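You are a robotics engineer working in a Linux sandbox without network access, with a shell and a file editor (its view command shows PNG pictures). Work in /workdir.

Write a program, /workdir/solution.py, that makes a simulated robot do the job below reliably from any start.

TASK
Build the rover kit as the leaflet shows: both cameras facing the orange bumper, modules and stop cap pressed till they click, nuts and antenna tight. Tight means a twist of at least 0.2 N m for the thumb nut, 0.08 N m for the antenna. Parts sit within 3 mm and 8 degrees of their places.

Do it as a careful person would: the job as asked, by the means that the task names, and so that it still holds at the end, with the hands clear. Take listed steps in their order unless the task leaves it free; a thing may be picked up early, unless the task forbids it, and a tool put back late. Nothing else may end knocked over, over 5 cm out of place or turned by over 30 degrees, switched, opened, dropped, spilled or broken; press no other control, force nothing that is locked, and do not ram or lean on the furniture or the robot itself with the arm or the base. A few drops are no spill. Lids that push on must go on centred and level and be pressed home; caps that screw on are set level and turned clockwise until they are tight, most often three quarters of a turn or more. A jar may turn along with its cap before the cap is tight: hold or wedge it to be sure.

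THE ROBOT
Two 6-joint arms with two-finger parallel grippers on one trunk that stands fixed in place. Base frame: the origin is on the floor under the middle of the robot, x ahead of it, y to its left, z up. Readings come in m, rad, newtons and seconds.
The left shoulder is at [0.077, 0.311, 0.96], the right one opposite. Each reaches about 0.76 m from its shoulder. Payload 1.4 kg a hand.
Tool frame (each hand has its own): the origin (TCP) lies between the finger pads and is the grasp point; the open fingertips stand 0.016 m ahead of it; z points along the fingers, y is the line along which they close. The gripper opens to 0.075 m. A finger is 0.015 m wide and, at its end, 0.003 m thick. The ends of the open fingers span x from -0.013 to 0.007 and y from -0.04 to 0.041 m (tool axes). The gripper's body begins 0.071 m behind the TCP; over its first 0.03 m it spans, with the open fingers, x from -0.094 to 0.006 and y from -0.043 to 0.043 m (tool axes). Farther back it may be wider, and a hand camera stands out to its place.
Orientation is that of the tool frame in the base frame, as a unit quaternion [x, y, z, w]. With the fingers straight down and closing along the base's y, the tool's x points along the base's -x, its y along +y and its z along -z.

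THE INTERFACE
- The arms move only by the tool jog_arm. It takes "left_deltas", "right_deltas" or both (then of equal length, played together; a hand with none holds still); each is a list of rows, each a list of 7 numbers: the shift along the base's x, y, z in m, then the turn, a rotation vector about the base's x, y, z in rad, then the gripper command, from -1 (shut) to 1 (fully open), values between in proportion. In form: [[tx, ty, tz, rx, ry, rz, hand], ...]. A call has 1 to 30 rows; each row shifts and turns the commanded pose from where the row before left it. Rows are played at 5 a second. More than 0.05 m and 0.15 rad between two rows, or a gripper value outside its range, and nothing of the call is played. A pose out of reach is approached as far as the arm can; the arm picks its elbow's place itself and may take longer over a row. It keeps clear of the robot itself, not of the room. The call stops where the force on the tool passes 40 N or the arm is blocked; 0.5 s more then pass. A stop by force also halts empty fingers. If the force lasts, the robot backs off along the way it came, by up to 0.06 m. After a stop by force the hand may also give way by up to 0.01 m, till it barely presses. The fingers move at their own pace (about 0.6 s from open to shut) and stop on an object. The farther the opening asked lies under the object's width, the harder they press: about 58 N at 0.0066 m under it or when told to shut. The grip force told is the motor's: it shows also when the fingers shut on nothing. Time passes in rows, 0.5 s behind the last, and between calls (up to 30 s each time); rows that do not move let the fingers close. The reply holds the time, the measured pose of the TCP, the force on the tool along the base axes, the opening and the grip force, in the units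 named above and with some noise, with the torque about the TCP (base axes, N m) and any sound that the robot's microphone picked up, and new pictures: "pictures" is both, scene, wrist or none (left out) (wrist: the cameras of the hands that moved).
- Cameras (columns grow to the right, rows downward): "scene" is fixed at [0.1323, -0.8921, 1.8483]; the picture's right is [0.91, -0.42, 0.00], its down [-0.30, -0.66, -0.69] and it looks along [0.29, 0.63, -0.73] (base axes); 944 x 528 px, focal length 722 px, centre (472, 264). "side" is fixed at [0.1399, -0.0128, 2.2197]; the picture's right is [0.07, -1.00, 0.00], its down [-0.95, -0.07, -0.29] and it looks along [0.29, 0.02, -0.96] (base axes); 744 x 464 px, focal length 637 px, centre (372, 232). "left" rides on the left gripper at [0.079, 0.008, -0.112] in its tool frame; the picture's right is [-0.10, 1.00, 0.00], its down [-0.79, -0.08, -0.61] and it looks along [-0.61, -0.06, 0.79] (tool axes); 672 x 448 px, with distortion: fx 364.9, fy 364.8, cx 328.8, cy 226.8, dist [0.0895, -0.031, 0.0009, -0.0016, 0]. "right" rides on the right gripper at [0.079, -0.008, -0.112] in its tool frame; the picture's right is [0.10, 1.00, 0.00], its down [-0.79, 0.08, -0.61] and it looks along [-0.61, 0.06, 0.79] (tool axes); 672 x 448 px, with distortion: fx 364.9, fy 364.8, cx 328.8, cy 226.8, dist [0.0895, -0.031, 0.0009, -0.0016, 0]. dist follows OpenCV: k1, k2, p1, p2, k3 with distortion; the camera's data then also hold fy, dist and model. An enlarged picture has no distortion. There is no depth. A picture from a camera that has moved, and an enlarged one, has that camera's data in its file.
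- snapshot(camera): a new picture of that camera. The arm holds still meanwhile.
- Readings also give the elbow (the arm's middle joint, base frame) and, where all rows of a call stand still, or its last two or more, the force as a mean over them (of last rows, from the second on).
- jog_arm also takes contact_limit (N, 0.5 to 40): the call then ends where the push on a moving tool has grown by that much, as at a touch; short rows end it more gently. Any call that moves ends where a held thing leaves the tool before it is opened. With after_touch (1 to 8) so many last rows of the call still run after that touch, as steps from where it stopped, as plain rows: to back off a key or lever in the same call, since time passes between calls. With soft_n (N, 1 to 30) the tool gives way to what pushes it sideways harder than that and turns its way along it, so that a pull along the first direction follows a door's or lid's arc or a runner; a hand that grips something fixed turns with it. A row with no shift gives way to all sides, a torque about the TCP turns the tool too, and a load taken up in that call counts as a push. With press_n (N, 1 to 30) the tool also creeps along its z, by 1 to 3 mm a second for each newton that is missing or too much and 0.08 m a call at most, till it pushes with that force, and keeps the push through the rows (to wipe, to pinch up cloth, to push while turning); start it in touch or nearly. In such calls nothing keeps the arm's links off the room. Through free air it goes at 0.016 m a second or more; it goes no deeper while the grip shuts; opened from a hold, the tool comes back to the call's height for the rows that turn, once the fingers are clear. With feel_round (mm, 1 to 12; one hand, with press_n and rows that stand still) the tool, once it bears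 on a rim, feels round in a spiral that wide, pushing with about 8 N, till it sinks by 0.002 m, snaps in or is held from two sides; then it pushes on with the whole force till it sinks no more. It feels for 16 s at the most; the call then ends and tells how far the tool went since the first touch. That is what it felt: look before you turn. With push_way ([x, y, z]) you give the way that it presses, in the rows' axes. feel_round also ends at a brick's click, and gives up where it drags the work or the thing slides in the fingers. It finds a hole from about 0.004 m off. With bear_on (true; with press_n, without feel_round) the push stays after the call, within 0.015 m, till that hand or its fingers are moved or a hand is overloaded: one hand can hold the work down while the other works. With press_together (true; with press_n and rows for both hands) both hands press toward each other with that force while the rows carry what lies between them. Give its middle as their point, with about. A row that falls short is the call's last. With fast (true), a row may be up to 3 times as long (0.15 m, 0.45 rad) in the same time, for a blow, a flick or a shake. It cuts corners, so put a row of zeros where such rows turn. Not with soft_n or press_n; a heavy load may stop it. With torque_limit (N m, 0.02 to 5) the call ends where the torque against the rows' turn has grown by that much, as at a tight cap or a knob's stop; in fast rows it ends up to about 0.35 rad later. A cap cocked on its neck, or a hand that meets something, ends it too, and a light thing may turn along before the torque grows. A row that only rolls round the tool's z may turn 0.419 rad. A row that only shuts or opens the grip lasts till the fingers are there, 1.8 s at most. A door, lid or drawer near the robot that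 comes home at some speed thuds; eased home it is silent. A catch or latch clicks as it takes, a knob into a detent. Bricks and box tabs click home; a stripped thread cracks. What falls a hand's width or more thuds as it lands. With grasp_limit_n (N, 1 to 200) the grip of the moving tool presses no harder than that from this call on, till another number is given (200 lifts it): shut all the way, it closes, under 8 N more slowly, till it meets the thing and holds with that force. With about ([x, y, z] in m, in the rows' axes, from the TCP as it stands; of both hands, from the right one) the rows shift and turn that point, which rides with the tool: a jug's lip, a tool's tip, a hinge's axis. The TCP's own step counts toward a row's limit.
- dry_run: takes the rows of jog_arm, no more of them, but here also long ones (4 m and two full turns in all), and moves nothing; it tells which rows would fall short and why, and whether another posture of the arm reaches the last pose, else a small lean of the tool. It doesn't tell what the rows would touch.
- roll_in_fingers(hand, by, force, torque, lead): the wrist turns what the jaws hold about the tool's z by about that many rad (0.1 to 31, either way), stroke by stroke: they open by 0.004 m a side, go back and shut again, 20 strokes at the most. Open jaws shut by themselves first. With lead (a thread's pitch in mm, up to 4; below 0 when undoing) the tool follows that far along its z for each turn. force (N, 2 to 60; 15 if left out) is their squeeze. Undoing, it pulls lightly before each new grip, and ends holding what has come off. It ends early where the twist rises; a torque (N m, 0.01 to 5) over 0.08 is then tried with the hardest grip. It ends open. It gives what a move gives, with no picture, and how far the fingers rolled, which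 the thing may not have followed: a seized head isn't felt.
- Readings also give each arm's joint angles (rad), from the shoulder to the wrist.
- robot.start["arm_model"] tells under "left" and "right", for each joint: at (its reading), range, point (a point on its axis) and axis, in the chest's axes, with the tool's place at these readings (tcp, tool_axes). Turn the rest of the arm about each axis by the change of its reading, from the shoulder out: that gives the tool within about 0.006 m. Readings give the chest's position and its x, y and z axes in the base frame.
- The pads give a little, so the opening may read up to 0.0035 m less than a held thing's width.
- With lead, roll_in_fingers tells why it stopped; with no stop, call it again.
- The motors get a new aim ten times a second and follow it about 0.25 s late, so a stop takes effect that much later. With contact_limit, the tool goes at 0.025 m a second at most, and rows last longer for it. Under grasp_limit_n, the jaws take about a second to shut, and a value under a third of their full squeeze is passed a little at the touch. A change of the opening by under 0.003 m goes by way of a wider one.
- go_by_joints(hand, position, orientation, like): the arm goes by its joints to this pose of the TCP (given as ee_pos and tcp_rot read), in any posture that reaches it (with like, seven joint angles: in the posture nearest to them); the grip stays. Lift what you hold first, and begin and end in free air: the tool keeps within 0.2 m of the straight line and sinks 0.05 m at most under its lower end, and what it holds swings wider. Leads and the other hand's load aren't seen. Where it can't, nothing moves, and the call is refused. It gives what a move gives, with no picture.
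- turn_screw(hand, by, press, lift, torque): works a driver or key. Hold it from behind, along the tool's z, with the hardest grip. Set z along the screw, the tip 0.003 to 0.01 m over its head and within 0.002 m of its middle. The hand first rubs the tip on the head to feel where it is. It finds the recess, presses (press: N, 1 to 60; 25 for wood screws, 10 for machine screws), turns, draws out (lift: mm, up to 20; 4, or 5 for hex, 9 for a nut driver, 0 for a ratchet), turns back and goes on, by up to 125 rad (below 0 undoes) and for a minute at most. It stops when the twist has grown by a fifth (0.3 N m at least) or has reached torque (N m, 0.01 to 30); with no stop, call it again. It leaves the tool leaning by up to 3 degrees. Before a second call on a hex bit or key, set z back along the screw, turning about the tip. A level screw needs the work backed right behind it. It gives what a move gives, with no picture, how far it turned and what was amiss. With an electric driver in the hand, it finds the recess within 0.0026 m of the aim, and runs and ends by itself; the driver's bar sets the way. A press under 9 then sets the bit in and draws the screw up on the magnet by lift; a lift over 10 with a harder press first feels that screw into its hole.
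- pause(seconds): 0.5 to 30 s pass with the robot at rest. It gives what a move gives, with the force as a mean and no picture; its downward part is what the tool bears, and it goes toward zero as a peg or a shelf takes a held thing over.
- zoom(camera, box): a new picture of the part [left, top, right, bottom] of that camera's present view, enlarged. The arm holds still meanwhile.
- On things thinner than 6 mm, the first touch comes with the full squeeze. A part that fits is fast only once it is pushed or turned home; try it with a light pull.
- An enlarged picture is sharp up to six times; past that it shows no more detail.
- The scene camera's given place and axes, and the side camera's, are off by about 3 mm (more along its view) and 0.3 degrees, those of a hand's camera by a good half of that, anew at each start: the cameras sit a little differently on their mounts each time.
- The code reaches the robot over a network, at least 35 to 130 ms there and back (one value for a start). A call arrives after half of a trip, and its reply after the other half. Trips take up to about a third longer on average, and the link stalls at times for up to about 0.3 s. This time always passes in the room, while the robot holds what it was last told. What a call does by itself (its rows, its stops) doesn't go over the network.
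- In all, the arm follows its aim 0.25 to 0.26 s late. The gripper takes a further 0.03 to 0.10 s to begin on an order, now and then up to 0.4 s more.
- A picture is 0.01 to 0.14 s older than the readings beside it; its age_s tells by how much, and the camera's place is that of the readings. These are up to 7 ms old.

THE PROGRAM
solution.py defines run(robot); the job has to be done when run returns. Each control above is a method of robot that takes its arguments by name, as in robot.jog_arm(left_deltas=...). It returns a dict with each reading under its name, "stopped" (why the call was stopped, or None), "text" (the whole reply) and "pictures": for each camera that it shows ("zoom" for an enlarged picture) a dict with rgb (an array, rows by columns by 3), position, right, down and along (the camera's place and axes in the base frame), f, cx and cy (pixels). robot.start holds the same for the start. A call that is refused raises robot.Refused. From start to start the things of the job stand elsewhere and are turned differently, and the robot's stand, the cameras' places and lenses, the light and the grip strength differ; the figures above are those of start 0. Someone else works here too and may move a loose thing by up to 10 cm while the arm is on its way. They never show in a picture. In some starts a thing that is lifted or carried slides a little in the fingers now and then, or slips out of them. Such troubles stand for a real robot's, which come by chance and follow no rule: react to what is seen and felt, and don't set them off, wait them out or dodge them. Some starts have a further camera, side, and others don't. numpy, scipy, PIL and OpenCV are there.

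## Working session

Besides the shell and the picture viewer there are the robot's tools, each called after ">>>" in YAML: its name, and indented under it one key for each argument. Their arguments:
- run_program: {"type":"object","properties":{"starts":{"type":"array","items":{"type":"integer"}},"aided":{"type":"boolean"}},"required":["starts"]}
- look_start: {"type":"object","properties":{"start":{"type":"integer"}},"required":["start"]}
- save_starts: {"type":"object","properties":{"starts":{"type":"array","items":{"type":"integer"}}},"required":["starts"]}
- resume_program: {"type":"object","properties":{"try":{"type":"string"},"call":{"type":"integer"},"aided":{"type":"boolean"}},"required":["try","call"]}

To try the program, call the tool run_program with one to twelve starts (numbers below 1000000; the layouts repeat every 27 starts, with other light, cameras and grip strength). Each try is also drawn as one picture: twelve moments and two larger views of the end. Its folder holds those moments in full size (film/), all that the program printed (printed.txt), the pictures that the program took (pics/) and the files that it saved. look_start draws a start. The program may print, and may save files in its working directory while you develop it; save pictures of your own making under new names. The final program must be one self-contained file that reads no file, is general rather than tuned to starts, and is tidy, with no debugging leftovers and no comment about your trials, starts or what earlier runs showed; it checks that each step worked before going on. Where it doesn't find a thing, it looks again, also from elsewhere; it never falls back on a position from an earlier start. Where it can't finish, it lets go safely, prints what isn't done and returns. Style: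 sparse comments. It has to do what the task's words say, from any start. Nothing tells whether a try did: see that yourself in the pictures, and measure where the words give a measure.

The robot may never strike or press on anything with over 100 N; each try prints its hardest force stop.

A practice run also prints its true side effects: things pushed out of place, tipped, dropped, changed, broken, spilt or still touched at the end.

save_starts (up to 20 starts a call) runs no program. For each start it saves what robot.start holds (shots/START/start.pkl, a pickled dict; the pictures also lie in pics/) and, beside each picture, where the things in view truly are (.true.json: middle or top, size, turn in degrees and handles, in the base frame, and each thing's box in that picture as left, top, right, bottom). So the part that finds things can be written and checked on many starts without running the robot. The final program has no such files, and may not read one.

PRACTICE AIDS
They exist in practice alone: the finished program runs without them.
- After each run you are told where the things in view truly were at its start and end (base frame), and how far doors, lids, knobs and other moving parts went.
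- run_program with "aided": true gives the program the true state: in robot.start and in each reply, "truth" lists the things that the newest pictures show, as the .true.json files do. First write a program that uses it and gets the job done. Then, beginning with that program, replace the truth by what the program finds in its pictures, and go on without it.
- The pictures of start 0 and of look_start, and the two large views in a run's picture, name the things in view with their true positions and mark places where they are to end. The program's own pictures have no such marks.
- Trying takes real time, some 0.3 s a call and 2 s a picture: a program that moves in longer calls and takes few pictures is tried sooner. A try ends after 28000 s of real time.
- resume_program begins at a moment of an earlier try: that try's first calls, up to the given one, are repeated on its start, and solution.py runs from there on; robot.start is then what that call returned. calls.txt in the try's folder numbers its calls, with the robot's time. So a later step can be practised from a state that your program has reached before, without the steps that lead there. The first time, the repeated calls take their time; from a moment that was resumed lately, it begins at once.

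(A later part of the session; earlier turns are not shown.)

```bash
cd /workdir; ls; wc -l src/*.py dev/*.py; cat dev/mk.sh; cat dev/stop.py; cat dev/e12.py
```

```text
__pycache__
dev
pics
runs
shots
solution.py
src
start0
   354 src/a_geom.py
    80 src/b_models.py
   299 src/c_vision.py
   194 src/d_arm.py
   183 src/e_rig.py
   166 src/f_grips.py
   151 src/g_find.py
   293 src/h_work.py
   115 src/i_job.py
    14 dev/an3.py
    20 dev/an5.py
    15 dev/an6.py
    27 dev/an7.py
    11 dev/an8.py
    51 dev/base0.py
    62 dev/bundle.py
     1 dev/ck.py
    25 dev/dv.py
    28 dev/e1.py
    44 dev/e10.py
    40 dev/e11.py
     4 dev/e12.py
    19 dev/e2.py
    27 dev/e3.py
    25 dev/e4.py
    19 dev/e5.py
    31 dev/e6.py
    44 dev/e7.py
    13 dev/e8.py
    26 dev/e9.py
    47 dev/kin0.py
    24 dev/kin1.py
    42 dev/mock.py
     8 dev/mont.py
     1 dev/stop.py
    13 dev/t1.py
     8 dev/t10.py
    19 dev/t11.py
    34 dev/t12.py
     6 dev/t13.py
    29 dev/t14.py
     6 dev/t15.py
    12 dev/t16.py
    21 dev/t17.py
    27 dev/t2.py
    12 dev/t3.py
    43 dev/t4.py
    31 dev/t5.py
    21 dev/t6.py
     8 dev/t7.py
    15 dev/t8.py
    11 dev/t9.py
   120 dev/tail.py
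     1 dev/w0.py
     1 dev/w3.py
     1 dev/w7.py
     5 dev/ws.py
  2947 total
#!/bin/bash
cd /workdir; cat src/[a-y]_*.py dev/tail.py "${@/#/dev/}" > solution.py; python3 -m py_compile solution.py; date
STOP_AT=1
def run(robot):
    names=[n for n,_ in Builder.steps(None and 0 or type('X',(),{'survey':0})())]
    stages=[('%d %s'%(i,n),(lambda i:lambda rig:list(rig.steps())[i][1]())(i)) for i,n in enumerate(names)]
    script(robot,stages[:STOP_AT]+[('finish',lambda rig:rig.finish()),('end',lambda rig:0)],Builder)
```

```bash
cd /workdir; cat src/a_geom.py src/b_models.py
```

```text
"""Builds the rover kit: edge models are fitted to the pictures, and parts are set by sight and by feel."""
import re
from functools import cached_property, lru_cache

import cv2
import numpy as np
from scipy.sparse.csgraph import dijkstra
from scipy.spatial import ConvexHull
from scipy.spatial.distance import cdist
from scipy.spatial.transform import Rotation

MM = 0.001
DEG = np.pi / 180
UP = np.array([0.0, 0.0, 1.0])
BENCH = 0.74


# ---------------------------------------------------------------- poses

def turn(v):
    x, y, z = v
    a = np.sqrt(x * x + y * y + z * z)
    K = np.array([[0, -z, y], [z, 0, -x], [-y, x, 0]])
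    if a < 1e-9:
        return np.eye(3) + K
    return np.eye(3) + np.sin(a) / a * K + (1 - np.cos(a)) / a ** 2 * K @ K


def rotvec(R):
    return Rotation.from_matrix(R).as_rotvec()


def pose(p=(0, 0, 0), R=None):
    T = np.eye(4)
    T[:3, 3] = p
    if R is not None:
        T[:3, :3] = R
    return T


def flat(x, y, z, yaw=0.0):
    return pose((x, y, z), turn((0, 0, yaw)))


def inv(T):
    return pose(-T[:3, :3].T @ T[:3, 3], T[:3, :3].T)


def twist(d):
    return pose(d[:3], turn(d[3:]))


def untwist(T):
    return np.r_[T[:3, 3], rotvec(T[:3, :3])]


def apply(T, P):
    return np.asarray(P) @ T[:3, :3].T + T[:3, 3]


def shifted(T, d):
    return pose(T[:3, 3] + d, T[:3, :3])


def swung(T, centre, v):
    """T turned by the rotation vector v about a point."""
    return pose(centre, turn(v)) @ pose(-np.asarray(centre)) @ T


def between(A, B, s):
    return pose(A[:3, 3] + s * (B[:3, 3] - A[:3, 3]), turn(s * rotvec(B[:3, :3] @ A[:3, :3].T)) @ A[:3, :3])


def yaw_of(T):
    return np.arctan2(T[1, 0] - T[0, 1], T[0, 0] + T[1, 1])


def lean_of(T):
    return np.arccos(np.clip(T[2, 2], -1, 1))


def wrap(a, period=2 * np.pi):
    return (a + period / 2) % period - period / 2


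def unit(v):
    return v / np.maximum(np.linalg.norm(v, axis=-1, keepdims=True), 1e-12)


def spread(side, up, lean, yaw):
    """Standard deviations of a pose, from mm and degrees."""
    return np.array([side * MM, side * MM, up * MM, lean * DEG, lean * DEG, yaw * DEG])


def adjoint(T):
    A = np.zeros((6, 6))
    A[:3, :3] = A[3:, 3:] = T[:3, :3]
    A[:3, 3:] = np.cross(T[:3, 3], T[:3, :3].T).T
    return A


class Frame:
    def __init__(self, local=None, parent=None):
        self.local = np.eye(4) if local is None else local
        self.parent = parent
        self.gain = np.eye(6)

    @property
    def T(self):
        return self.local if self.parent is None else self.parent.T @ self.local

    def chain(self):
        return [self] + (self.parent.chain() if self.parent else [])

    def put(self, T):
        self.local = T if self.parent is None else inv(self.parent.T) @ T

    def nudge(self, d):
        self.local = self.local @ twist(d)


class Body(Frame):
    def __init__(self, name, model, local=None, parent=None):
        super().__init__(local, parent)
        self.name, self.model = name, model


class Belief:
    """One joint Gaussian over the errors of all frames: cameras, arms and parts."""

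    def __init__(self):
        self.frames, self.P = [], np.zeros((0, 0))

    def at(self, frame):
        if frame not in self.frames:
            self.frames.append(frame)
            self.P = np.pad(self.P, (0, 6))
        i = 6 * self.frames.index(frame)
        return slice(i, i + 6)

    def loosen(self, frame, sigma, keep=1.0, axes=None):
        s = self.at(frame)
        self.P[s] *= keep
        self.P[:, s] *= keep
        A = np.diag(sigma) if axes is None else adjoint(inv(frame.T) @ axes) * sigma
        self.P[s, s] += A @ A.T

    def relative(self, frame, other):
        """Maps the errors of all frames to that of one frame as seen from another."""
        A, back = np.zeros((6, len(self.P))), inv(frame.T)
        for sign, end in ((1, frame), (-1, other)):
            for f in end.chain() if end else []:
                if f in self.frames:
                    A[:, self.at(f)] += sign * adjoint(back @ f.T) @ f.gain
        return A

    def doubt(self, frame, other):
        A = self.relative(frame, other)
        return np.sqrt(np.maximum(np.diag(A @ self.P @ A.T), 0))

    def attach(self, frame, parent):
        s, A, T = self.at(frame), self.relative(frame, parent), frame.T
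        self.P[s] = A @ self.P
        self.P[:, s] = self.P @ A.T
        frame.parent = parent
        frame.put(T)

    def nudge(self, step):
        for frame, d in zip(self.frames, step.reshape(-1, 6)):
            frame.nudge(d)

    def know(self, frame, local, sigma):
        """Takes in that the frame has this place on its parent, within sigma along its own axes."""
        s = self.at(frame)
        K = self.P[:, s] @ np.linalg.inv(self.P[s, s] + np.diag(sigma ** 2))
        self.nudge(K @ untwist(inv(frame.local) @ local))
        self.P = self.P - K @ self.P[s]
        self.P = (self.P + self.P.T) / 2

    def save(self):
        return self.P.copy(), [(f, dict(vars(f))) for f in self.frames]

    def restore(self, saved):
        self.P, self.frames = saved[0].copy(), [f for f, _ in saved[1]]
        for f, state in saved[1]:
            vars(f).update(state)


# ---------------------------------------------------------------- models (given in mm)

class Solid:
    def __init__(self, corners, colour):
        self.corners = np.asarray(corners, float) * MM
        hull = ConvexHull(self.corners)
        self.planes = hull.equations[np.unique(hull.equations.round(6), axis=0, return_index=True)[1]]
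        self.rims = [np.delete(face, k) for i, face in enumerate(hull.simplices) for k, j in enumerate(hull.neighbors[i])
                     if i < j and hull.equations[i, :3] @ hull.equations[j, :3] < 0.9999]
        self.middle = (self.corners.min(0) + self.corners.max(0)) / 2
        self.radius = np.linalg.norm(self.corners - self.middle, axis=1).max()
        self.tone = np.full(3, np.nan) if colour is None else tone_of(np.array(colour, np.float32))


def tone_of(rgb):
    return np.log(rgb.astype(np.float32) + 14)


class Model:
    """Convex solids that hide things, with the edges that a camera may see."""

    def __init__(self):
        self.solids, self.cones = [], []
        self.points, self.ways = np.zeros((0, 3)), np.zeros((0, 3))

    def hull(self, corners, colour):
        self.solids.append(Solid(corners, colour))
        self.corners = np.vstack([s.corners for s in self.solids])
        self.middle = (self.corners.min(0) + self.corners.max(0)) / 2
        self.radius = np.linalg.norm(self.corners - self.middle, axis=1).max()
        return self

    @cached_property
    def skin(self):
        """Points along the edges of the solids."""
        lines = [s.corners[pair] for s in self.solids for pair in s.rims]
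        points = np.vstack([np.linspace(a, b, int(np.linalg.norm(b - a) / (3.5 * MM)) + 2) for a, b in lines])
        return points[np.unique(np.round(points / (2.5 * MM)), axis=0, return_index=True)[1]]

    def distance(self, points, most):
        points = points[np.all((points > self.corners.min(0) - most) & (points < self.corners.max(0) + most), 1)]
        for s in self.solids if len(points) else []:
            near = points[((points - s.middle) ** 2).sum(1) < (s.radius + max(most, 0)) ** 2]
            if len(near):
                most = min(most, (near @ s.planes[:, :3].T + s.planes[:, 3]).max(1).min())
        return most

    def edge(self, points, ways):
        self.points = np.vstack([self.points, points * MM])
        self.ways = np.vstack([self.ways, unit(ways)])

    def line(self, a, b):
        a, b = np.array(a, float), np.array(b, float)
        n = max(1, int(np.linalg.norm(b - a) / 2 - 0.3))
        self.edge(a + (np.arange(n)[:, None] + 1) / (n + 1) * (b - a), np.tile(b - a, (n, 1)))

    def loop(self, corners):
        for a, b in zip(corners, corners[1:] + corners[:1]):
            self.line(a, b)

    def arc(self, x, y, z, r, start=0, end=360):
        n = max(16, int(r * (end - start) * DEG / 2))
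        a = (start + (np.arange(n) + 0.5) / n * (end - start)) * DEG
        c, s = np.cos(a), np.sin(a)
        self.edge(np.c_[x + r * c, y + r * s, z + 0 * a], np.c_[-s, c, 0 * a])

    def lens(self, x, y, z, r):
        a = np.linspace(0, 2 * np.pi, max(16, int(np.pi * r)), endpoint=False)
        self.edge(np.c_[x + r * np.cos(a), y + 0 * a, z + r * np.sin(a)], np.c_[-np.sin(a), 0 * a, np.cos(a)])

    def prism(self, outline, low, high, colour, edges='lhs'):
        for mark, z in (('l', low), ('h', high)):
            if mark in edges:
                self.loop([(x, y, z) for x, y in outline])
        if 's' in edges:
            for x, y in outline:
                self.line((x, y, low), (x, y, high))
        return self.hull([(x, y, z) for x, y in outline for z in (low, high)], colour)

    def box(self, x, y, long, wide, low, high, colour, edges='lhs'):
        return self.prism(oblong(x, y, long, wide), low, high, colour, edges)

    def tray(self, x, y, long, wide, wall, low, high, colour):
        for s in (-1, 1):
            self.box(x + s * (long - wall) / 2, y, wall, wide, low, high, colour, '')
            self.box(x, y + s * (wide - wall) / 2, long, wall, low, high, colour, '')
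        for less in (0, 2 * wall):
            for z in (low, high):
                self.loop([(a, b, z) for a, b in oblong(x, y, long - less, wide - less)])
        for a, b in oblong(x, y, long, wide):
            self.line((a, b, low), (a, b, high))
        return self

    def drum(self, x, y, r, low, high, colour, edges='lhs', top=None):
        top = r if top is None else top
        a = np.arange(0, 2 * np.pi, np.pi / (24 if r > 40 else 10))
        for mark, z, radius in (('l', low, r), ('h', high, top)):
            if mark in edges:
                self.arc(x, y, z, radius)
        if 's' in edges:
            self.cones.append(np.array([x, y, r, top, low, high]) * MM)
        return self.hull(np.vstack([np.c_[x + k * np.cos(a), y + k * np.sin(a), z + 0 * a]
                                    for k, z in ((r, low), (top, high))]), colour)

    def outline(self, eye):
        """Edge points and directions, with the silhouettes of round solids as seen from eye."""
        points, ways = [self.points], [self.ways]
        for x, y, r, top, low, high in self.cones:
            n = max(1, int((high - low) / (2 * MM) - 0.3))
            s = (np.arange(n) + 1) / (n + 1)
            at_eye = r + (top - r) * (eye[2] - low) / (high - low)
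            c = at_eye / max(np.hypot(eye[0] - x, eye[1] - y), 1e-9)
            if abs(c) < 1:
                for side in (-1, 1):
                    a = np.arctan2(eye[1] - y, eye[0] - x) + side * np.arccos(c)
                    A = np.array([x + r * np.cos(a), y + r * np.sin(a), low])
                    B = np.array([x + top * np.cos(a), y + top * np.sin(a), high])
                    points.append(A + s[:, None] * (B - A))
                    ways.append(np.tile(unit(B - A), (n, 1)))
        return np.vstack(points), np.vstack(ways)


def oblong(x, y, long, wide):
    return [(x + a * long / 2, y + b * wide / 2) for a, b in ((-1, -1), (1, -1), (1, 1), (-1, 1))]


def cast(bodies, eye, rays, inset=0.0):
    """Distance to the first solid along each ray, its tone and its number (-1: none)."""
    depth = np.full(len(rays), np.inf)
    tone = np.full((len(rays), 3), np.nan)
    which = np.full(len(rays), -1)
    for b, body in enumerate(bodies):
        T = body.T
        o, local = (eye - T[:3, 3]) @ T[:3, :3], rays @ T[:3, :3]
        m = body.model.middle - o
        if not np.any(m @ m - (local @ m) ** 2 < body.model.radius ** 2):
            continue
        for s, solid in enumerate(body.model.solids):
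            m = solid.middle - o
            k = np.flatnonzero(m @ m - (local @ m) ** 2 < solid.radius ** 2)
            if not len(k):
                continue
            rate = local[k] @ solid.planes[:, :3].T
            rate[np.abs(rate) < 1e-12] = 1e-12
            t = -(solid.planes[:, :3] @ o + solid.planes[:, 3] + inset) / rate
            enter, leave = np.where(rate < 0, t, -np.inf).max(1), np.where(rate > 0, t, np.inf).min(1)
            hit = (enter < leave) & (enter > 0) & (enter < depth[k])
            k = k[hit]
            depth[k], tone[k], which[k] = enter[hit], solid.tone, 100 * b + s
    return depth, tone, which


def clearance(movers, others, most=0.02):
    """The least distance between two sets of bodies, up to most."""
    others = [(b.model, b.T) for b in others]
    for body in movers:
        a, back = body.model, inv(body.T)
        for b, T in others:
            T = back @ T
            if np.linalg.norm(apply(T, b.middle) - a.middle) < a.radius + b.radius + most:
                most = b.distance(apply(inv(T), a.skin), most)
                if b.radius < 0.25:
                    most = a.distance(apply(T, b.skin), most)
    return most


BLACK, SLATE, WOOD, GREEN = (44, 46, 42), (81, 86, 81), (166, 140, 87), (140, 155, 125)
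BRASS, ORANGE, BLUE, RED = (135, 105, 28), (175, 95, 30), (38, 68, 125), (155, 47, 38)
YELLOW, LEAF, WHITE, FINGER = (185, 160, 33), (52, 110, 63), (185, 190, 172), (52, 53, 47)
SILVER = (150, 154, 139)

POSTS = ((-74, -22), (74, -22), (0, 78))
POST_TOP = 160
MASS = {'driver': 0.035, 'battery': 0.105, 'short spacer': 0.012, 'plywood deck': 0.135, 'stereo camera': 0.075, 'computer': 0.08,
        'long spacer': 0.02, 'top deck': 0.17, 'nut': 0.03, 'stop cap': 0.01, 'lidar': 0.08, 'antenna': 0.015, 'mast': 0.03}


def base_model():
    m = Model().drum(0, 0, 97.5, 16.4, 48.3, BLACK).tray(0, -35, 77, 45.4, 2.9, 48.3, 58.5, BLACK)
    m.box(0, 30, 31.3, 7.4, 48.3, 56.2, BLACK)
    rim = [(100.5 * np.cos(a), 100.5 * np.sin(a)) for a in np.linspace(-152, -28, 13) * DEG]
    m.prism(rim, 20.1, 40.5, ORANGE, '')
    for z in (20.1, 40.5):
        m.arc(0, 0, z, 100.5, -152, -28)
    for x, y in rim[::12]:
        m.line((x, y, 20.1), (x, y, 40.5))
    for x, y in POSTS:
        m.drum(x, y, 3.93, 48.3, 144, None, 's').drum(x, y, 3.8, 144, 157.5, None, 's')
        m.drum(x, y, 3.8, 157.5, POST_TOP, None, 'h', 2.5)
    return m


def deck_model(colour):
    m = Model().prism([(99.9 * np.cos(a), 99.9 * np.sin(a)) for a in (np.arange(8) + 0.5) * np.pi / 4], 0.1, 4.7, colour, 'lh')
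    for x, y in POSTS:
        m.arc(x, y, 4.7, 4.6)
    return m


def kit_models():
    ply = deck_model(WOOD).tray(0, 20, 84, 58, 2.9, 4.7, 16.7, BLACK).box(0, -63.8, 23.4, 7.6, 4.7, 11.6, BLACK)
    top = deck_model(SLATE).drum(0, -40, 13.8, 4.7, 15.7, BLACK).drum(0, 26, 6.9, 4.7, 12, BLACK)
    top.tray(-46, 40, 21.5, 21.5, 2.9, 4.7, 22.4, BLACK)
    top.drum(46, 40, 4.8, 4.7, 8.4, BRASS).drum(46, 40, 2.35, 8.4, 16, BRASS, 'hs')
    short, long = Model().drum(0, 0, 8.85, 0, 36, BLUE), Model().drum(0, 0, 8.85, 0, 50, None)
    short.arc(0, 0, 36, 4.3)
    long.arc(0, 0, 50, 4.3)
    nut = Model().drum(0, 0, 7.75, 0, 5.6, BRASS, 'ls').drum(0, 0, 12.6, 5.6, 16, BRASS)
    nut.arc(0, 0, 16, 3.9)
    stereo = Model().box(0, 0, 87.4, 23.4, 0.3, 25.7, SILVER).box(0, -12, 82, 0.6, 3.8, 22.2, BLACK, '')
    stereo.loop([(x, -12.3, z) for x, z in oblong(0, 13, 82, 18.4)])
    for x, r in ((-29.2, 6), (0, 3.3), (29.2, 6)):
        stereo.lens(x, -12.7, 13, r)
    mast = Model().box(0, 0, 13.4, 13.4, 0, 83, None, 'ls').box(0, 0, 39.4, 21.5, 83, 100.5, WHITE)
    mast.lens(0, -11.5, 91.5, 6.5)
    antenna = Model().drum(0, 0, 8.2, 0, 10.6, BRASS).drum(0, 0, 8.2, 10.6, 34, BLACK, 's')
    antenna.drum(0, 0, 8.2, 34, 39.5, BLACK, 's', 4.9).drum(0, 0, 4.9, 39.5, 87.5, BLACK, 'hs', 3.7)
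    lidar = Model().drum(0, 0, 26.7, 0, 20, BLACK).drum(0, 0, 23.8, 20, 29.7, BLACK, 's').drum(0, 0, 25.2, 29.7, 36.1, BLUE)
    return {
        'base': base_model(), 'plywood deck': ply, 'top deck': top, 'short spacer': short, 'long spacer': long,
        'nut': nut, 'stereo camera': stereo, 'mast': mast, 'antenna': antenna, 'lidar': lidar,
        'battery': Model().box(0, 0, 68, 36, 1, 25, YELLOW),
        'computer': Model().box(0, 0, 74.2, 48.2, 0.9, 25.1, LEAF),
        'driver': Model().box(0, 0, 49.4, 33.4, 0.3, 15.5, RED).box(0, 0, 26, 22, 15.5, 25, None, ''),
        'stop cap': Model().drum(0, 0, 10.6, 0, 11.8, YELLOW, 'ls').drum(0, 0, 14.6, 11.8, 20.5, RED),
        'rack': Model().box(0, 0, 374.3, 51.6, 0, 8, WOOD).tray(161.5, 0, 20.5, 20.5, 3, 8, 22.5, WOOD),
        'bars': Model().box(-45, 0, 9, 118, 0, 16, None, '').box(45, 0, 9, 118, 0, 16, None, ''),
    }


@lru_cache(None)
def gripper_model(opening, tips=True):
    m = Model()
    for s in (-1, 1):
        def at(x, y, z):
            return x, s * (opening / MM / 2 + y), z
        waist = [at(x, y, -12) for x in (7, -31) for y in (1, 7)]
        root = [at(x, y, -42) for x in (7, -60) for y in (2.3, 19.5)]
        if tips:
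            m.hull([at(x, y, 16.5) for x in (7, -6) for y in (0, 3)] + waist, FINGER)
        m.hull(waist + root, FINGER)
        m.hull(root + [at(x, y, z) for x in (7, -94) for y in (3, 27) for z in (-54, -72)], FINGER)
    m.box(-44, 0, 102, 87, -87, -64, FINGER, '').drum(-44, 0, 29, -215, -87, FINGER, '')
    return m.box(30, 0, 100, 26, -130, -120, FINGER, '').box(91, 0, 22, 40, -139, -114, FINGER, '')
```

```bash
cd /workdir; cat src/c_vision.py src/d_arm.py
```

```text
# ---------------------------------------------------------------- pictures and fitting

def camera_pose(pic):
    u, _, vt = np.linalg.svd(np.c_[pic['right'], pic['down'], pic['along']])
    return pose(pic['position'], u @ vt)


class View:
    """An enlarged picture (these have no distortion), and the frame of the camera that took it."""

    def __init__(self, pic, frame, gain=1.0):
        self.frame, self.f, self.rgb = frame, float(pic['f']), pic['rgb']
        self.centre = np.array([pic['cx'], pic['cy']]) - 0.5
        self.size = np.array(self.rgb.shape[1::-1])
        self.image = cv2.GaussianBlur(np.float32(self.rgb * np.float32(gain)), (0, 0), 0.6)
        self.slopes = {}

    def balance(self):
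        """The gain that gives the bench its usual colour, or None if too little of it shows."""
        grid = np.stack(np.meshgrid(np.linspace(0.42, 0.8, 40), np.linspace(-0.5, 0.45, 90), [BENCH]), -1).reshape(-1, 3)
        uv, z = self.project(grid)
        uv = uv[self.inside(uv) & (z > 0.05)]
        if len(uv) < 300:
            return None
        rgb = sample(self.image, uv[None])[0]
        t = tone_of(rgb)
        green = t[:, 1] - (t[:, 0] + t[:, 2]) / 2
        bench = (green > 0.05) & (green < 0.3) & (t.mean(1) > 4.3) & (t[:, 1] - t[:, 0] > -0.06)
        return (np.array(GREEN) / np.median(rgb[bench], 0)).astype(np.float32) if bench.sum() > 150 else None

    def project(self, X):
        c = apply(inv(self.frame.T), X)
        return self.f * c[..., :2] / np.maximum(c[..., 2:], 1e-3) + self.centre, c[..., 2]

    def rays(self, uv):
        return unit(np.c_[(uv - self.centre) / self.f, np.ones(len(uv))]) @ self.frame.T[:3, :3].T

    def inside(self, uv):
        return ((uv > 3) & (uv < self.size - 4)).all(-1)

    def slope(self, blur):
        if blur not in self.slopes:
            soft = cv2.GaussianBlur(tone_of(self.image), (0, 0), blur)
            self.slopes[blur] = [blur * 2.5 * g for g in np.gradient(soft, axis=(1, 0))]
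        return self.slopes[blur]


def sample(image, uv):
    uv = uv.astype(np.float32)
    return cv2.remap(image, uv[..., 0], uv[..., 1], cv2.INTER_LINEAR, borderMode=cv2.BORDER_REPLICATE)


def hue_first(d):
    """A difference of tones with its brightness, which shading changes, played down."""
    return d - 0.55 * d.mean(-1, keepdims=True)


def strength(step, expect):
    """From 0 to 1: how well steps of tone across edges agree with the expected ones."""
    size = np.linalg.norm(step, axis=-1)
    sure = np.clip((np.linalg.norm(expect, axis=-1) - 0.15) / 0.25, 0, 1)
    agree = np.clip(0.3 + (unit(hue_first(step)) * unit(expect)).sum(-1), 0.03, 1)
    return size ** 2 / (size ** 2 + (0.12 + 0.2 * sure) ** 2) * (0.6 * (1 - sure) + sure * agree)


class Edges:
    """The visible edge points of one body in one view."""

    def __init__(self, view, body, scene, gap=4.0):
        self.view, self.body = view, body
        T, eye = body.T, view.frame.T[:3, 3]
        P, W = body.model.outline(apply(inv(T), eye))
        X = apply(T, P)
        uv, z = view.project(X)
        along = view.project(X + MM * W @ T[:3, :3].T)[0] - uv
        scale = view.f * MM / np.maximum(z, 1e-3)
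        length = np.linalg.norm(along, axis=1)
        keep = (z > 0.03) & view.inside(uv) & (length > 0.15 * scale)
        share = np.cumsum(np.where(keep, np.minimum(1, 2 * length / gap), 0))
        keep &= np.diff(np.floor(np.r_[0, share + 1e-6])) > 0
        self.points = P[keep]
        if not keep.any():
            return
        uv, scale, along = uv[keep], scale[keep], unit(along[keep])
        normal = along[:, ::-1] * (-1, 1)
        others = [b for b in scene if b is not body] + [body]
        seen = cast(others, eye, view.rays(uv), 0.25 * MM)[0] > np.linalg.norm(X[keep] - eye, axis=1) - 0.2 * MM
        self.points, uv, self.normal, self.scale = self.points[seen], uv[seen], normal[seen], scale[seen]
        aside = self.normal * np.maximum(1.0, 0.6 * self.scale)[:, None]
        rays = view.rays(np.vstack([uv - aside, uv + aside]))
        _, tone, which = cast(others, eye, rays)
        ground = eye + rays * ((BENCH - eye[2]) / np.minimum(rays[:, 2], -1e-6))[:, None]
        tone[(which < 0) & (ground[:, 0] > 0.4) & (ground[:, 0] < 0.8)] = tone_of(np.array(GREEN))
        n = len(uv)
        self.expect = hue_first(np.nan_to_num(tone[n:] - tone[:n]))
        self.border = which[:n] != which[n:]

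    def __len__(self):
        return len(self.points)

    def place(self):
        return self.view.project(apply(self.body.T, self.points))[0]

    def jacobian(self):
        """How the points move in the picture with a twist of the body: n x 2 x 6."""
        T = inv(self.view.frame.T) @ self.body.T
        c = apply(T, self.points)
        a = self.view.f / c[:, 2, None, None] * (T[:2, :3] - (c[:, :2] / c[:, 2:])[:, :, None] * T[2, :3])
        return np.concatenate([a, np.cross(self.points[:, None], a)], axis=2)

    def measure(self, reach):
        """Notes the likeliest edges within reach pixels across each point."""
        self.start = self.place()
        s = np.arange(-reach - 2, reach + 3.0)
        line = self.start[:, None] + s[:, None] * self.normal[:, None]
        along = (self.normal[:, ::-1] * (1, -1))[:, None]
        rgb = sum(sample(self.view.image, line + k * along) for k in (-1.5, 0, 1.5)) / 3
        tone = tone_of(rgb)
        good = strength(tone[:, 2:] - tone[:, :-2], self.expect[:, None] * 0.999)[:, 1:-1]
        rise = np.linalg.norm(rgb[:, 2:] - rgb[:, :-2], axis=2)
        a, b, c = rise[:, :-2], rise[:, 1:-1], rise[:, 2:]
        good = np.where((b >= a) & (b > c) & self.view.inside(line[:, 2:-2]), good, 0)
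        where = s[2:-2] + 0.5 * (a - c) / np.minimum(a - 2 * b + c, -1e-6)
        best = np.argsort(-good, axis=1)[:, :5]
        self.found, self.good = np.take_along_axis(where, best, 1), np.take_along_axis(good, best, 1)

    def match(self, slack):
        """Offsets to the measured edges, how far each is believed, and their noise."""
        noise = np.hypot(0.5, 0.25 * self.scale)
        d = self.found - ((self.place() - self.start) * self.normal).sum(1)[:, None]
        w = self.good * np.exp(-0.5 * np.minimum(d ** 2 / (noise ** 2 + slack ** 2)[:, None], 60))
        total = w.sum(1)
        return (w * d).sum(1) / (total + 1e-12), total / (total + 0.12), noise

    def evidence(self, slack):
        """Information on the body's pose, capped for the errors that all of its edges share."""
        d, weight, noise = self.match(slack)
        J = (self.jacobian() * self.normal[:, :, None]).sum(1)
        w = 0.3 * weight / (noise ** 2 + 0.3 * slack ** 2)
        H, g = J.T @ (w[:, None] * J), J.T @ (w * d)
        middle = self.points.mean(0)
        sight = apply(inv(self.body.T), self.view.frame.T[:3, 3]) - middle
        size = np.ptp(self.points, axis=0).max() + 5 * MM
        bias = 0.06 * MM + 0.1 * MM / self.scale.mean()
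        A = adjoint(pose(middle)) * np.r_[[bias] * 3, [2 * bias / size] * 3]
        depth = np.r_[sight, 0, 0, 0] * 2 * bias / size
        cap = np.linalg.inv(np.eye(6) + H @ (A @ A.T + np.outer(depth, depth)))
        return cap @ H, cap @ g

    def support(self):
        return self.match(0.6)[1]


def search(belief, edges, tries=1200):
    """Coarse alignment: draws errors in the directions that show most, and keeps to the best."""
    stride = max(1, sum(map(len, edges)) // 250)
    moves = [e.jacobian()[::stride] @ belief.relative(e.body, e.view.frame) for e in edges]
    total = sum(map(len, moves))
    J = np.concatenate(moves).reshape(2 * total, -1) / np.sqrt(total)
    size, ways = np.linalg.eigh(J @ belief.P @ J.T)
    main = np.flatnonzero(size > 1.2 ** 2)[-7:]
    if size[-1] < 2.5 ** 2:
        return np.zeros(len(belief.P))
    basis = belief.P @ J.T @ ways[:, main] / np.sqrt(size[main])
    moves = [m @ basis for m in moves]
    rng = np.random.default_rng(0)
    draws, width = 1.3 * rng.normal(size=(min(tries, 200 * len(main)), len(main))), 1.0
    draws[0] = 0
    for _ in range(5):
        score = -0.002 * (draws ** 2).sum(1)
        for e, m in zip(edges, moves):
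            normal = e.normal[::stride]
            reach = width * np.sqrt((m ** 2).sum((1, 2)).mean())
            blur = min((1.5, 2.5, 4.0, 6.0), key=lambda b: abs(b - reach / 5))
            uv = e.place()[::stride] + (draws @ m.reshape(-1, len(main)).T).reshape(len(draws), -1, 2)
            gx, gy = (sample(g, uv) for g in e.view.slope(blur))
            across = gx * normal[:, :1] + gy * normal[:, 1:]
            skew = np.abs(gx * normal[:, 1:] - gy * normal[:, :1]).sum(-1) / (np.abs(across).sum(-1) + 1e-3)
            score += (strength(across, e.expect[::stride]) / (1 + 4 * skew ** 2) * e.view.inside(uv)).sum(1) / total
        best = draws[np.argsort(-score)[:12]]
        width *= 0.5
        n = 50 * len(main)
        draws = best[rng.integers(0, 12, n)] + rng.normal(size=(n, len(main))) * width * 0.6
        draws[:12] = best
    return basis @ best[0]


def fit(belief, views, bodies, scene, tries=1200):
    """Updates the belief so that the bodies' edges lie on those in the views; returns the edges."""
    def gather():
        return [e for e in (Edges(v, b, scene) for v in views for b in bodies) if len(e) > 5]

    edges = gather()
    if not edges:
        return []
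    P, x = belief.P, search(belief, edges, tries)
    belief.nudge(x)
    for span in (8, 4):
        edges = gather() if x.any() else edges
        for e in edges:
            e.measure(span)
        maps = [belief.relative(e.body, e.view.frame) for e in edges]
        for slack in np.geomspace(span / 2.5, 0.4, 5):
            H, g = np.zeros_like(P), np.zeros(len(P))
            for e, A in zip(edges, maps):
                h, b = e.evidence(slack)
                H += A.T @ h @ A
                g += A.T @ b
            s = np.flatnonzero(np.diag(H))
            K = P[:, s] @ np.linalg.inv(np.eye(len(s)) + H[np.ix_(s, s)] @ P[np.ix_(s, s)])
            step = K @ (g + H @ x)[s] - x
            belief.nudge(step)
            x = x + step
    P = P - K @ H[s] @ P
    belief.P = (P + P.T) / 2
    return edges


def support(edges, body=None):
    """The share of outline points that lie on an edge of the picture, and their number."""
    values = [e.support()[e.border] for e in edges if body is None or e.body is body]
    values = np.concatenate(values) if values else np.zeros(0)
    return (values.mean() if len(values) else 0.0), len(values)


class Camera:
    def __init__(self, name, pic, frame):
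        self.name, self.frame, self.f = name, frame, pic['f']
        self.centre, self.size = np.array([pic['cx'], pic['cy']]), np.array(pic['rgb'].shape[1::-1])
        self.dist, self.gain = pic.get('dist', (0, 0)), None

    def box(self, point, size):
        """The part of the picture that shows a ball of this size round a point."""
        c = apply(inv(self.frame.T), point)
        xy = c[:2] / max(c[2], 0.02)
        r = min(xy @ xy, 1.5)
        half = self.size / 2 / np.clip(self.size[1] * max(c[2], 0.02) / (self.f * size), 1, 6)
        uv = np.clip(self.centre + self.f * xy * (1 + self.dist[0] * r + self.dist[1] * r * r), half, self.size - half)
        return [int(round(x)) for x in (*(uv - half), *(uv + half))]


# ---------------------------------------------------------------- finding things on the bench

ROUND = ('short spacer', 'long spacer', 'nut', 'lidar', 'stop cap', 'antenna')
CELL = 2.5 * MM
PLAN = np.stack(np.meshgrid(np.arange(0.33, 0.88, CELL), np.arange(-0.56, 0.58, CELL), indexing='ij'), -1)

# colour, its tolerance in hue and brightness, the height, length and width (mm; no width: round) of its face, its foot
LOOKS = {
    'base': (BLACK, 0.10, 0.25, 45, 190, None, 0),
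    'plywood deck': (WOOD, 0.12, 0.3, 21, 185, None, 16),
    'top deck': (SLATE, 0.07, 0.18, 21, 185, None, 16),
    'rack': (WOOD, 0.14, 0.35, 8, 380, 48, 0),
    'battery': (YELLOW, 0.25, 0.35, 26, 70, 38, 0),
    'computer': (LEAF, 0.16, 0.45, 26, 76, 50, 0),
    'driver': (RED, 0.3, 0.45, 16, 50, 34, 0),
    'stereo camera': (SILVER, 0.045, 0.45, 26, 88, 24, 0),
    'lidar': (BLUE, 0.22, 0.45, 42, 48, None, 0),
    'stop cap': (RED, 0.3, 0.45, 20, 31, None, 0),
    'nut': (BRASS, 0.25, 0.45, 16, 26, None, 0),
}


def likeness(tone, name):
    colour, hue, light = LOOKS[name][:3]
    d = tone - tone_of(np.array(colour))
    level = d.mean(-1)
    return np.exp(-0.5 * (((d - level[..., None]) ** 2).sum(-1) / hue ** 2 + (level / light) ** 2))


def candidates(views, name, count=4):
    """Places on the bench whose colour and outline suit the thing: (score, pose), best first."""
    height, long, wide, foot = LOOKS[name][3:]
    X = np.dstack([PLAN, np.full(PLAN.shape[:2], BENCH + height * MM)])
    like = np.zeros(PLAN.shape[:2], np.float32)
    for view in views:
        uv, z = view.project(X)
        like = np.where(view.inside(uv) & (z > 0.05), likeness(tone_of(sample(view.image, uv)), name), like)
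    n = int((long / 2 + 30) * MM / CELL)
    a, b = np.mgrid[-n:n + 1, -n:n + 1] * CELL / MM
    yaws = np.radians(np.arange(-180, 0, 3 if name == 'rack' else 10) if wide else [-90])
    yaws = yaws[np.abs(yaws + np.pi / 2) < 0.5] if name == 'rack' else yaws
    scores = []
    for yaw in yaws:
        u, v = a * np.cos(yaw) + b * np.sin(yaw), b * np.cos(yaw) - a * np.sin(yaw)
        out = np.maximum(np.abs(u) - long / 2, np.abs(v) - wide / 2) if wide else np.hypot(u, v) - long / 2
        inner, ring = out < 0, (out > 2) & (out < 22)
        scores.append(cv2.filter2D(like.astype(np.float32), -1, (inner / inner.sum() - ring / ring.sum()).astype(np.float32)))
    best, at = np.max(scores, 0), np.argmax(scores, 0)
    found = []
    for _ in range(count):
        i, j = np.unravel_index(np.argmax(best), best.shape)
        if best[i, j] < 0.1:
            break
        found.append((float(best[i, j]), flat(*PLAN[i, j], BENCH + foot * MM, yaws[at[i, j]])))
        best[np.linalg.norm(PLAN - PLAN[i, j], axis=2) < min(0.75 * long, 60) * MM] = 0
    return found


# ---------------------------------------------------------------- the arms

# With all joints at zero the upper arm stands upright and the fingers point ahead.
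JOINT_STEPS = np.array([[0, 0, 0], [0.02, 0, 0], [0, 0, 0.264], [0.245, 0, 0.06], [0.0739, 0, 0], [0, 0, 0]])
JOINT_AXES = np.array([[0, 0, 1], [0, 1, 0], [0, 1, 0], [0, 1, 0], [0, 0, 1], [1, 0, 0]], float)
AHEAD = np.array([[0, 0, 1], [0, 1, 0], [-1, 0, 0]], float)
WRIST = np.array([-0.044, 0, -0.1664])
LOWEST = np.array([-1.6, -1.535, -1.25, -1.535, -1.535, -2.059])
HIGHEST = np.array([1.6, 2.059, 1.483, 1.535, 1.535, 2.059])
STIFFNESS = np.array([80, 80, 80, 10, 10, 10.0])
FRICTION = np.array([2.0, 7.2, 4.5, 4.4, 3.2, 3.0]) * 1e-3
FLEX = np.array([0, 1.0, 0.5, 4.5, 8.5, 0]) * 1e-3
PLAY = 2.1e-3
OPEN = 0.075
MOST_OFF = spread(8, 12, 1.5, 1.5)
LIMBS = (Model().box(0, 0, 80, 90, -40, 305, FINGER, ''),
         Model().hull([(x, y, z + h) for x, z in ((-40, 20), (275, 60)) for y in (-35, 35) for h in (-35, 35)], FINGER),
         Model().box(38, 0, 135, 70, -30, 75, FINGER, ''))


def aim(heading, tilt, roll=0.0):
    """Tool orientation: fingers tilted from straight down toward a heading, then rolled."""
    return turn((0, 0, heading)) @ turn((0, np.pi / 2 - tilt, 0)) @ AHEAD @ turn((0, 0, roll))


def links(q):
    """The frame of each link at its joint, from the arm's root."""
    T, frames = np.eye(4), []
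    for step, axis, angle in zip(JOINT_STEPS, JOINT_AXES, q):
        T = T @ pose(step, turn(axis * angle))
        frames.append(T)
    return np.array(frames)


def forward(q):
    """The tool's pose, and each joint's point and axis."""
    frames = links(q)
    return frames[-1] @ pose(-AHEAD @ WRIST, AHEAD), frames[:, :3, 3], np.einsum('nij,nj->ni', frames[:, :3, :3], JOINT_AXES)


def jacobian(q):
    T, points, axes = forward(q)
    return np.vstack([np.cross(axes, T[:3, 3] - points).T, axes.T])


def inverse(T):
    """Joint angles with the elbow up, and the least room that any joint has left (below 0: out of reach)."""
    w = apply(T, WRIST)
    heading = np.arctan2(w[1], w[0])
    R = turn((0, 0, -heading)) @ T[:3, :3] @ AHEAD.T
    pitch, side = np.arctan2(-R[2, 0], R[0, 0]), np.arcsin(np.clip(R[1, 0], -1, 1))
    pitch += 2 * np.pi * (pitch < -np.pi / 2)
    r, z = np.hypot(w[0], w[1]) - 0.02 - 0.0739 * np.cos(pitch), w[2] + 0.0739 * np.sin(pitch)
    upper, fore = 0.264, np.hypot(0.245, 0.06)
    c = (r * r + z * z - upper ** 2 - fore ** 2) / (2 * upper * fore)
    bend = np.arccos(np.clip(c, -1, 1))
    shoulder = np.arctan2(r, z) - np.arctan2(fore * np.sin(bend), upper + fore * np.cos(bend))
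    elbow = bend - np.arctan2(0.245, 0.06)
    q = np.array([heading, shoulder, elbow, pitch - shoulder - elbow, side, np.arctan2(-R[1, 2], R[1, 1])])
    return q, min((q - LOWEST).min(), (HIGHEST - q).min()) - 5 * max(c - 1, 0)


def sag(q):
    T, points, axes = forward(q)
    return FLEX * (np.cross(apply(T, (-0.035, 0, -0.1)) - points, -7.85 * UP) * axes).sum(1)


def gap(A, B):
    """The shift and the rotation vector, in base axes, that lead from one pose to another."""
    return np.r_[B[:3, 3] - A[:3, 3], rotvec(B[:3, :3] @ A[:3, :3].T)]


def displaced(T, d):
    return pose(T[:3, 3] + d[:3], turn(d[3:]) @ T[:3, :3])


def steps(A, B, step, angle=0.12):
    d = gap(A, B)
    n = int(max(1, np.ceil(np.linalg.norm(d[:3]) / step), np.ceil(np.linalg.norm(d[3:]) / angle)))
    return [between(A, B, (i + 1) / n) for i in range(n)]


class Flange(Frame):
    """The tool's place by the joints; its errors are the joints' offsets."""

    def __init__(self, root):
        super().__init__(parent=root)
        self.offsets = np.zeros(6)

    def bend(self, angles):
        self.angles = angles
        self.local = forward(angles + self.offsets)[0]
        self.gain = adjoint(pose(R=self.local[:3, :3].T)) @ jacobian(angles + self.offsets)

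    def nudge(self, d):
        self.offsets = self.offsets + d
        self.bend(self.angles)


class Hand:
    def __init__(self, side, start, belief):
        self.side, self.belief, self.sign = side, belief, 1 if side == 'left' else -1
        self.origin = pose(np.array(start['chest position']) + (0.06, 0.3 * self.sign, 0))
        self.root = Frame(self.origin.copy())
        self.flange = Flange(self.root)
        self.tool = Body('gripper', None, parent=self.flange)
        self.q, self.play, self.held, self.span = None, 0.0, None, 0.0
        self.note(start)
        self.mount = inv(self.origin @ forward(self.q)[0]) @ camera_pose(start['pictures'][side])
        self.camera = Frame(self.mount.copy(), self.tool)
        self.grip = OPEN
        self.stopped()
        belief.loosen(self.root, np.array([4, 4, 1.5, 4, 10, 3]) * 1e-3)
        belief.loosen(self.flange, np.array([8, 8, 12, 25, 20, 80]) * 1e-3)
        belief.loosen(self.camera, spread(1.5, 1.5, 0.18, 0.18))
        belief.loosen(self.tool, spread(0.4, 0.4, 0.12, 0.12))

    @property
    def T(self):
        return self.tool.T

    def note(self, reply):
        """Takes in the readings; the pose refines the coarser joint angles."""
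        def read(name):
            return np.array(reply[f'{self.side}_{name}'])

        q = read('joint angles')[[0, 1, 3, 4, 5, 6]] - (0, 0, np.pi / 2, 0, np.pi / 2, 0)
        q *= (-self.sign, 1, 1, 1, self.sign, -self.sign)
        weight = np.array([5, 5, 5, 0.4, 0.4, 0.4])
        J = weight[:, None] * jacobian(q)
        d = gap(self.origin @ forward(q)[0], pose(read('ee_pos'), Rotation.from_quat(read('tcp_rot')).as_matrix()))
        self.moved(q + np.linalg.solve(J.T @ J + np.eye(6), J.T @ (weight * d)))
        self.width = float(read('grip_width'))
        self.tool.model = gripper_model(round(self.width, 3))

    def moved(self, q):
        if self.q is not None:
            self.play = np.clip(self.play - (q - self.q)[0], -PLAY, PLAY)
            way = np.abs(q - self.q).max()
            if way > 0.003:
                keep = np.exp(-way / 0.6)
                self.tool.local = twist(keep * untwist(self.tool.local))
                self.belief.loosen(self.tool, np.sqrt(1 - keep ** 2) * spread(0.5, 0.5, 0.12, 0.12), keep)
                self.belief.loosen(self.tool, np.r_[np.zeros(5), 0.3 * PLAY], axes=self.origin)
        self.q = q
        self.flange.bend(q + sag(q) + (self.play, 0, 0, 0, 0, 0))

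    def joints(self, T):
        """The joint angles that truly put the tool there, and the room left to their limits."""
        q = inverse(inv(self.root.T) @ T @ inv(self.tool.local))
        angles = q[0] - self.flange.offsets
        return angles - sag(angles), q[1] - np.abs(self.flange.offsets[1:5]).max()

    def shape(self, T=None, width=None):
        """The arm and what it holds as solids: as it stands, or with the tool at T."""
        q = self.q if T is None else self.joints(T)[0]
        T = self.T if T is None else T
        bodies = [Body('gripper', gripper_model(round(self.width if width is None else width, 3)), T)]
        bodies += [Body('limb', m, self.origin @ frame) for m, frame in zip(LIMBS, links(q)[1:])]
        return bodies + ([Body(self.held.name, self.held.model, T @ self.held.local)] if self.held else [])

    def orders(self, path, push=None):
        """Poses to command along a path, ahead of it by friction, by play and by what loads (force, torque) bend."""
        last, play, orders = self.q + (self.play, 0, 0, 0, 0, 0), self.play, []
        for T, load in zip(path, np.broadcast_to(0.0 if push is None else push, (len(path), 6))):
            q = self.joints(T)[0]
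            if self.held:
                weight = 9.81 * MASS[self.held.name] * UP
                load = load + np.r_[weight, np.cross(apply(T @ self.held.local, self.held.model.middle) - T[:3, 3], weight)]
            self.lead = np.clip(self.lead + (q - last) / 0.001, -1, 1)
            play = np.clip(play - (q - last)[0] * PLAY / 0.001, -PLAY, PLAY)
            self.aimed, last = q - (play, 0, 0, 0, 0, 0), q
            orders.append(displaced(forward(self.aimed + self.lead * FRICTION + jacobian(q).T @ load / STIFFNESS)[0], -self.offset))
        return orders

    def rows(self, orders):
        """Rows for a list of poses to command; a number among them sets the grip."""
        rows = []
        for order in orders:
            if np.isscalar(order):
                self.grip, order = order, self.order
            d = gap(self.order, order)
            n = int(max(1, np.ceil(np.linalg.norm(d[:3]) / 0.0495), np.ceil(np.linalg.norm(d[3:]) / 0.148)))
            rows += [[*map(float, d / n), float(np.clip(2 * self.grip / OPEN - 1, -1, 1))]] * n
            self.order = order
        return rows

    def learn(self):
        """After a move through free air: how far the tool comes to rest off its orders."""
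        miss = gap(forward(self.aimed)[0], forward(self.q)[0])
        self.offset = np.clip(self.offset + 0.45 * miss, -MOST_OFF, MOST_OFF)

    def stopped(self):
        self.order, self.offset, self.lead = forward(self.q)[0], np.zeros(6), np.zeros(6)
```

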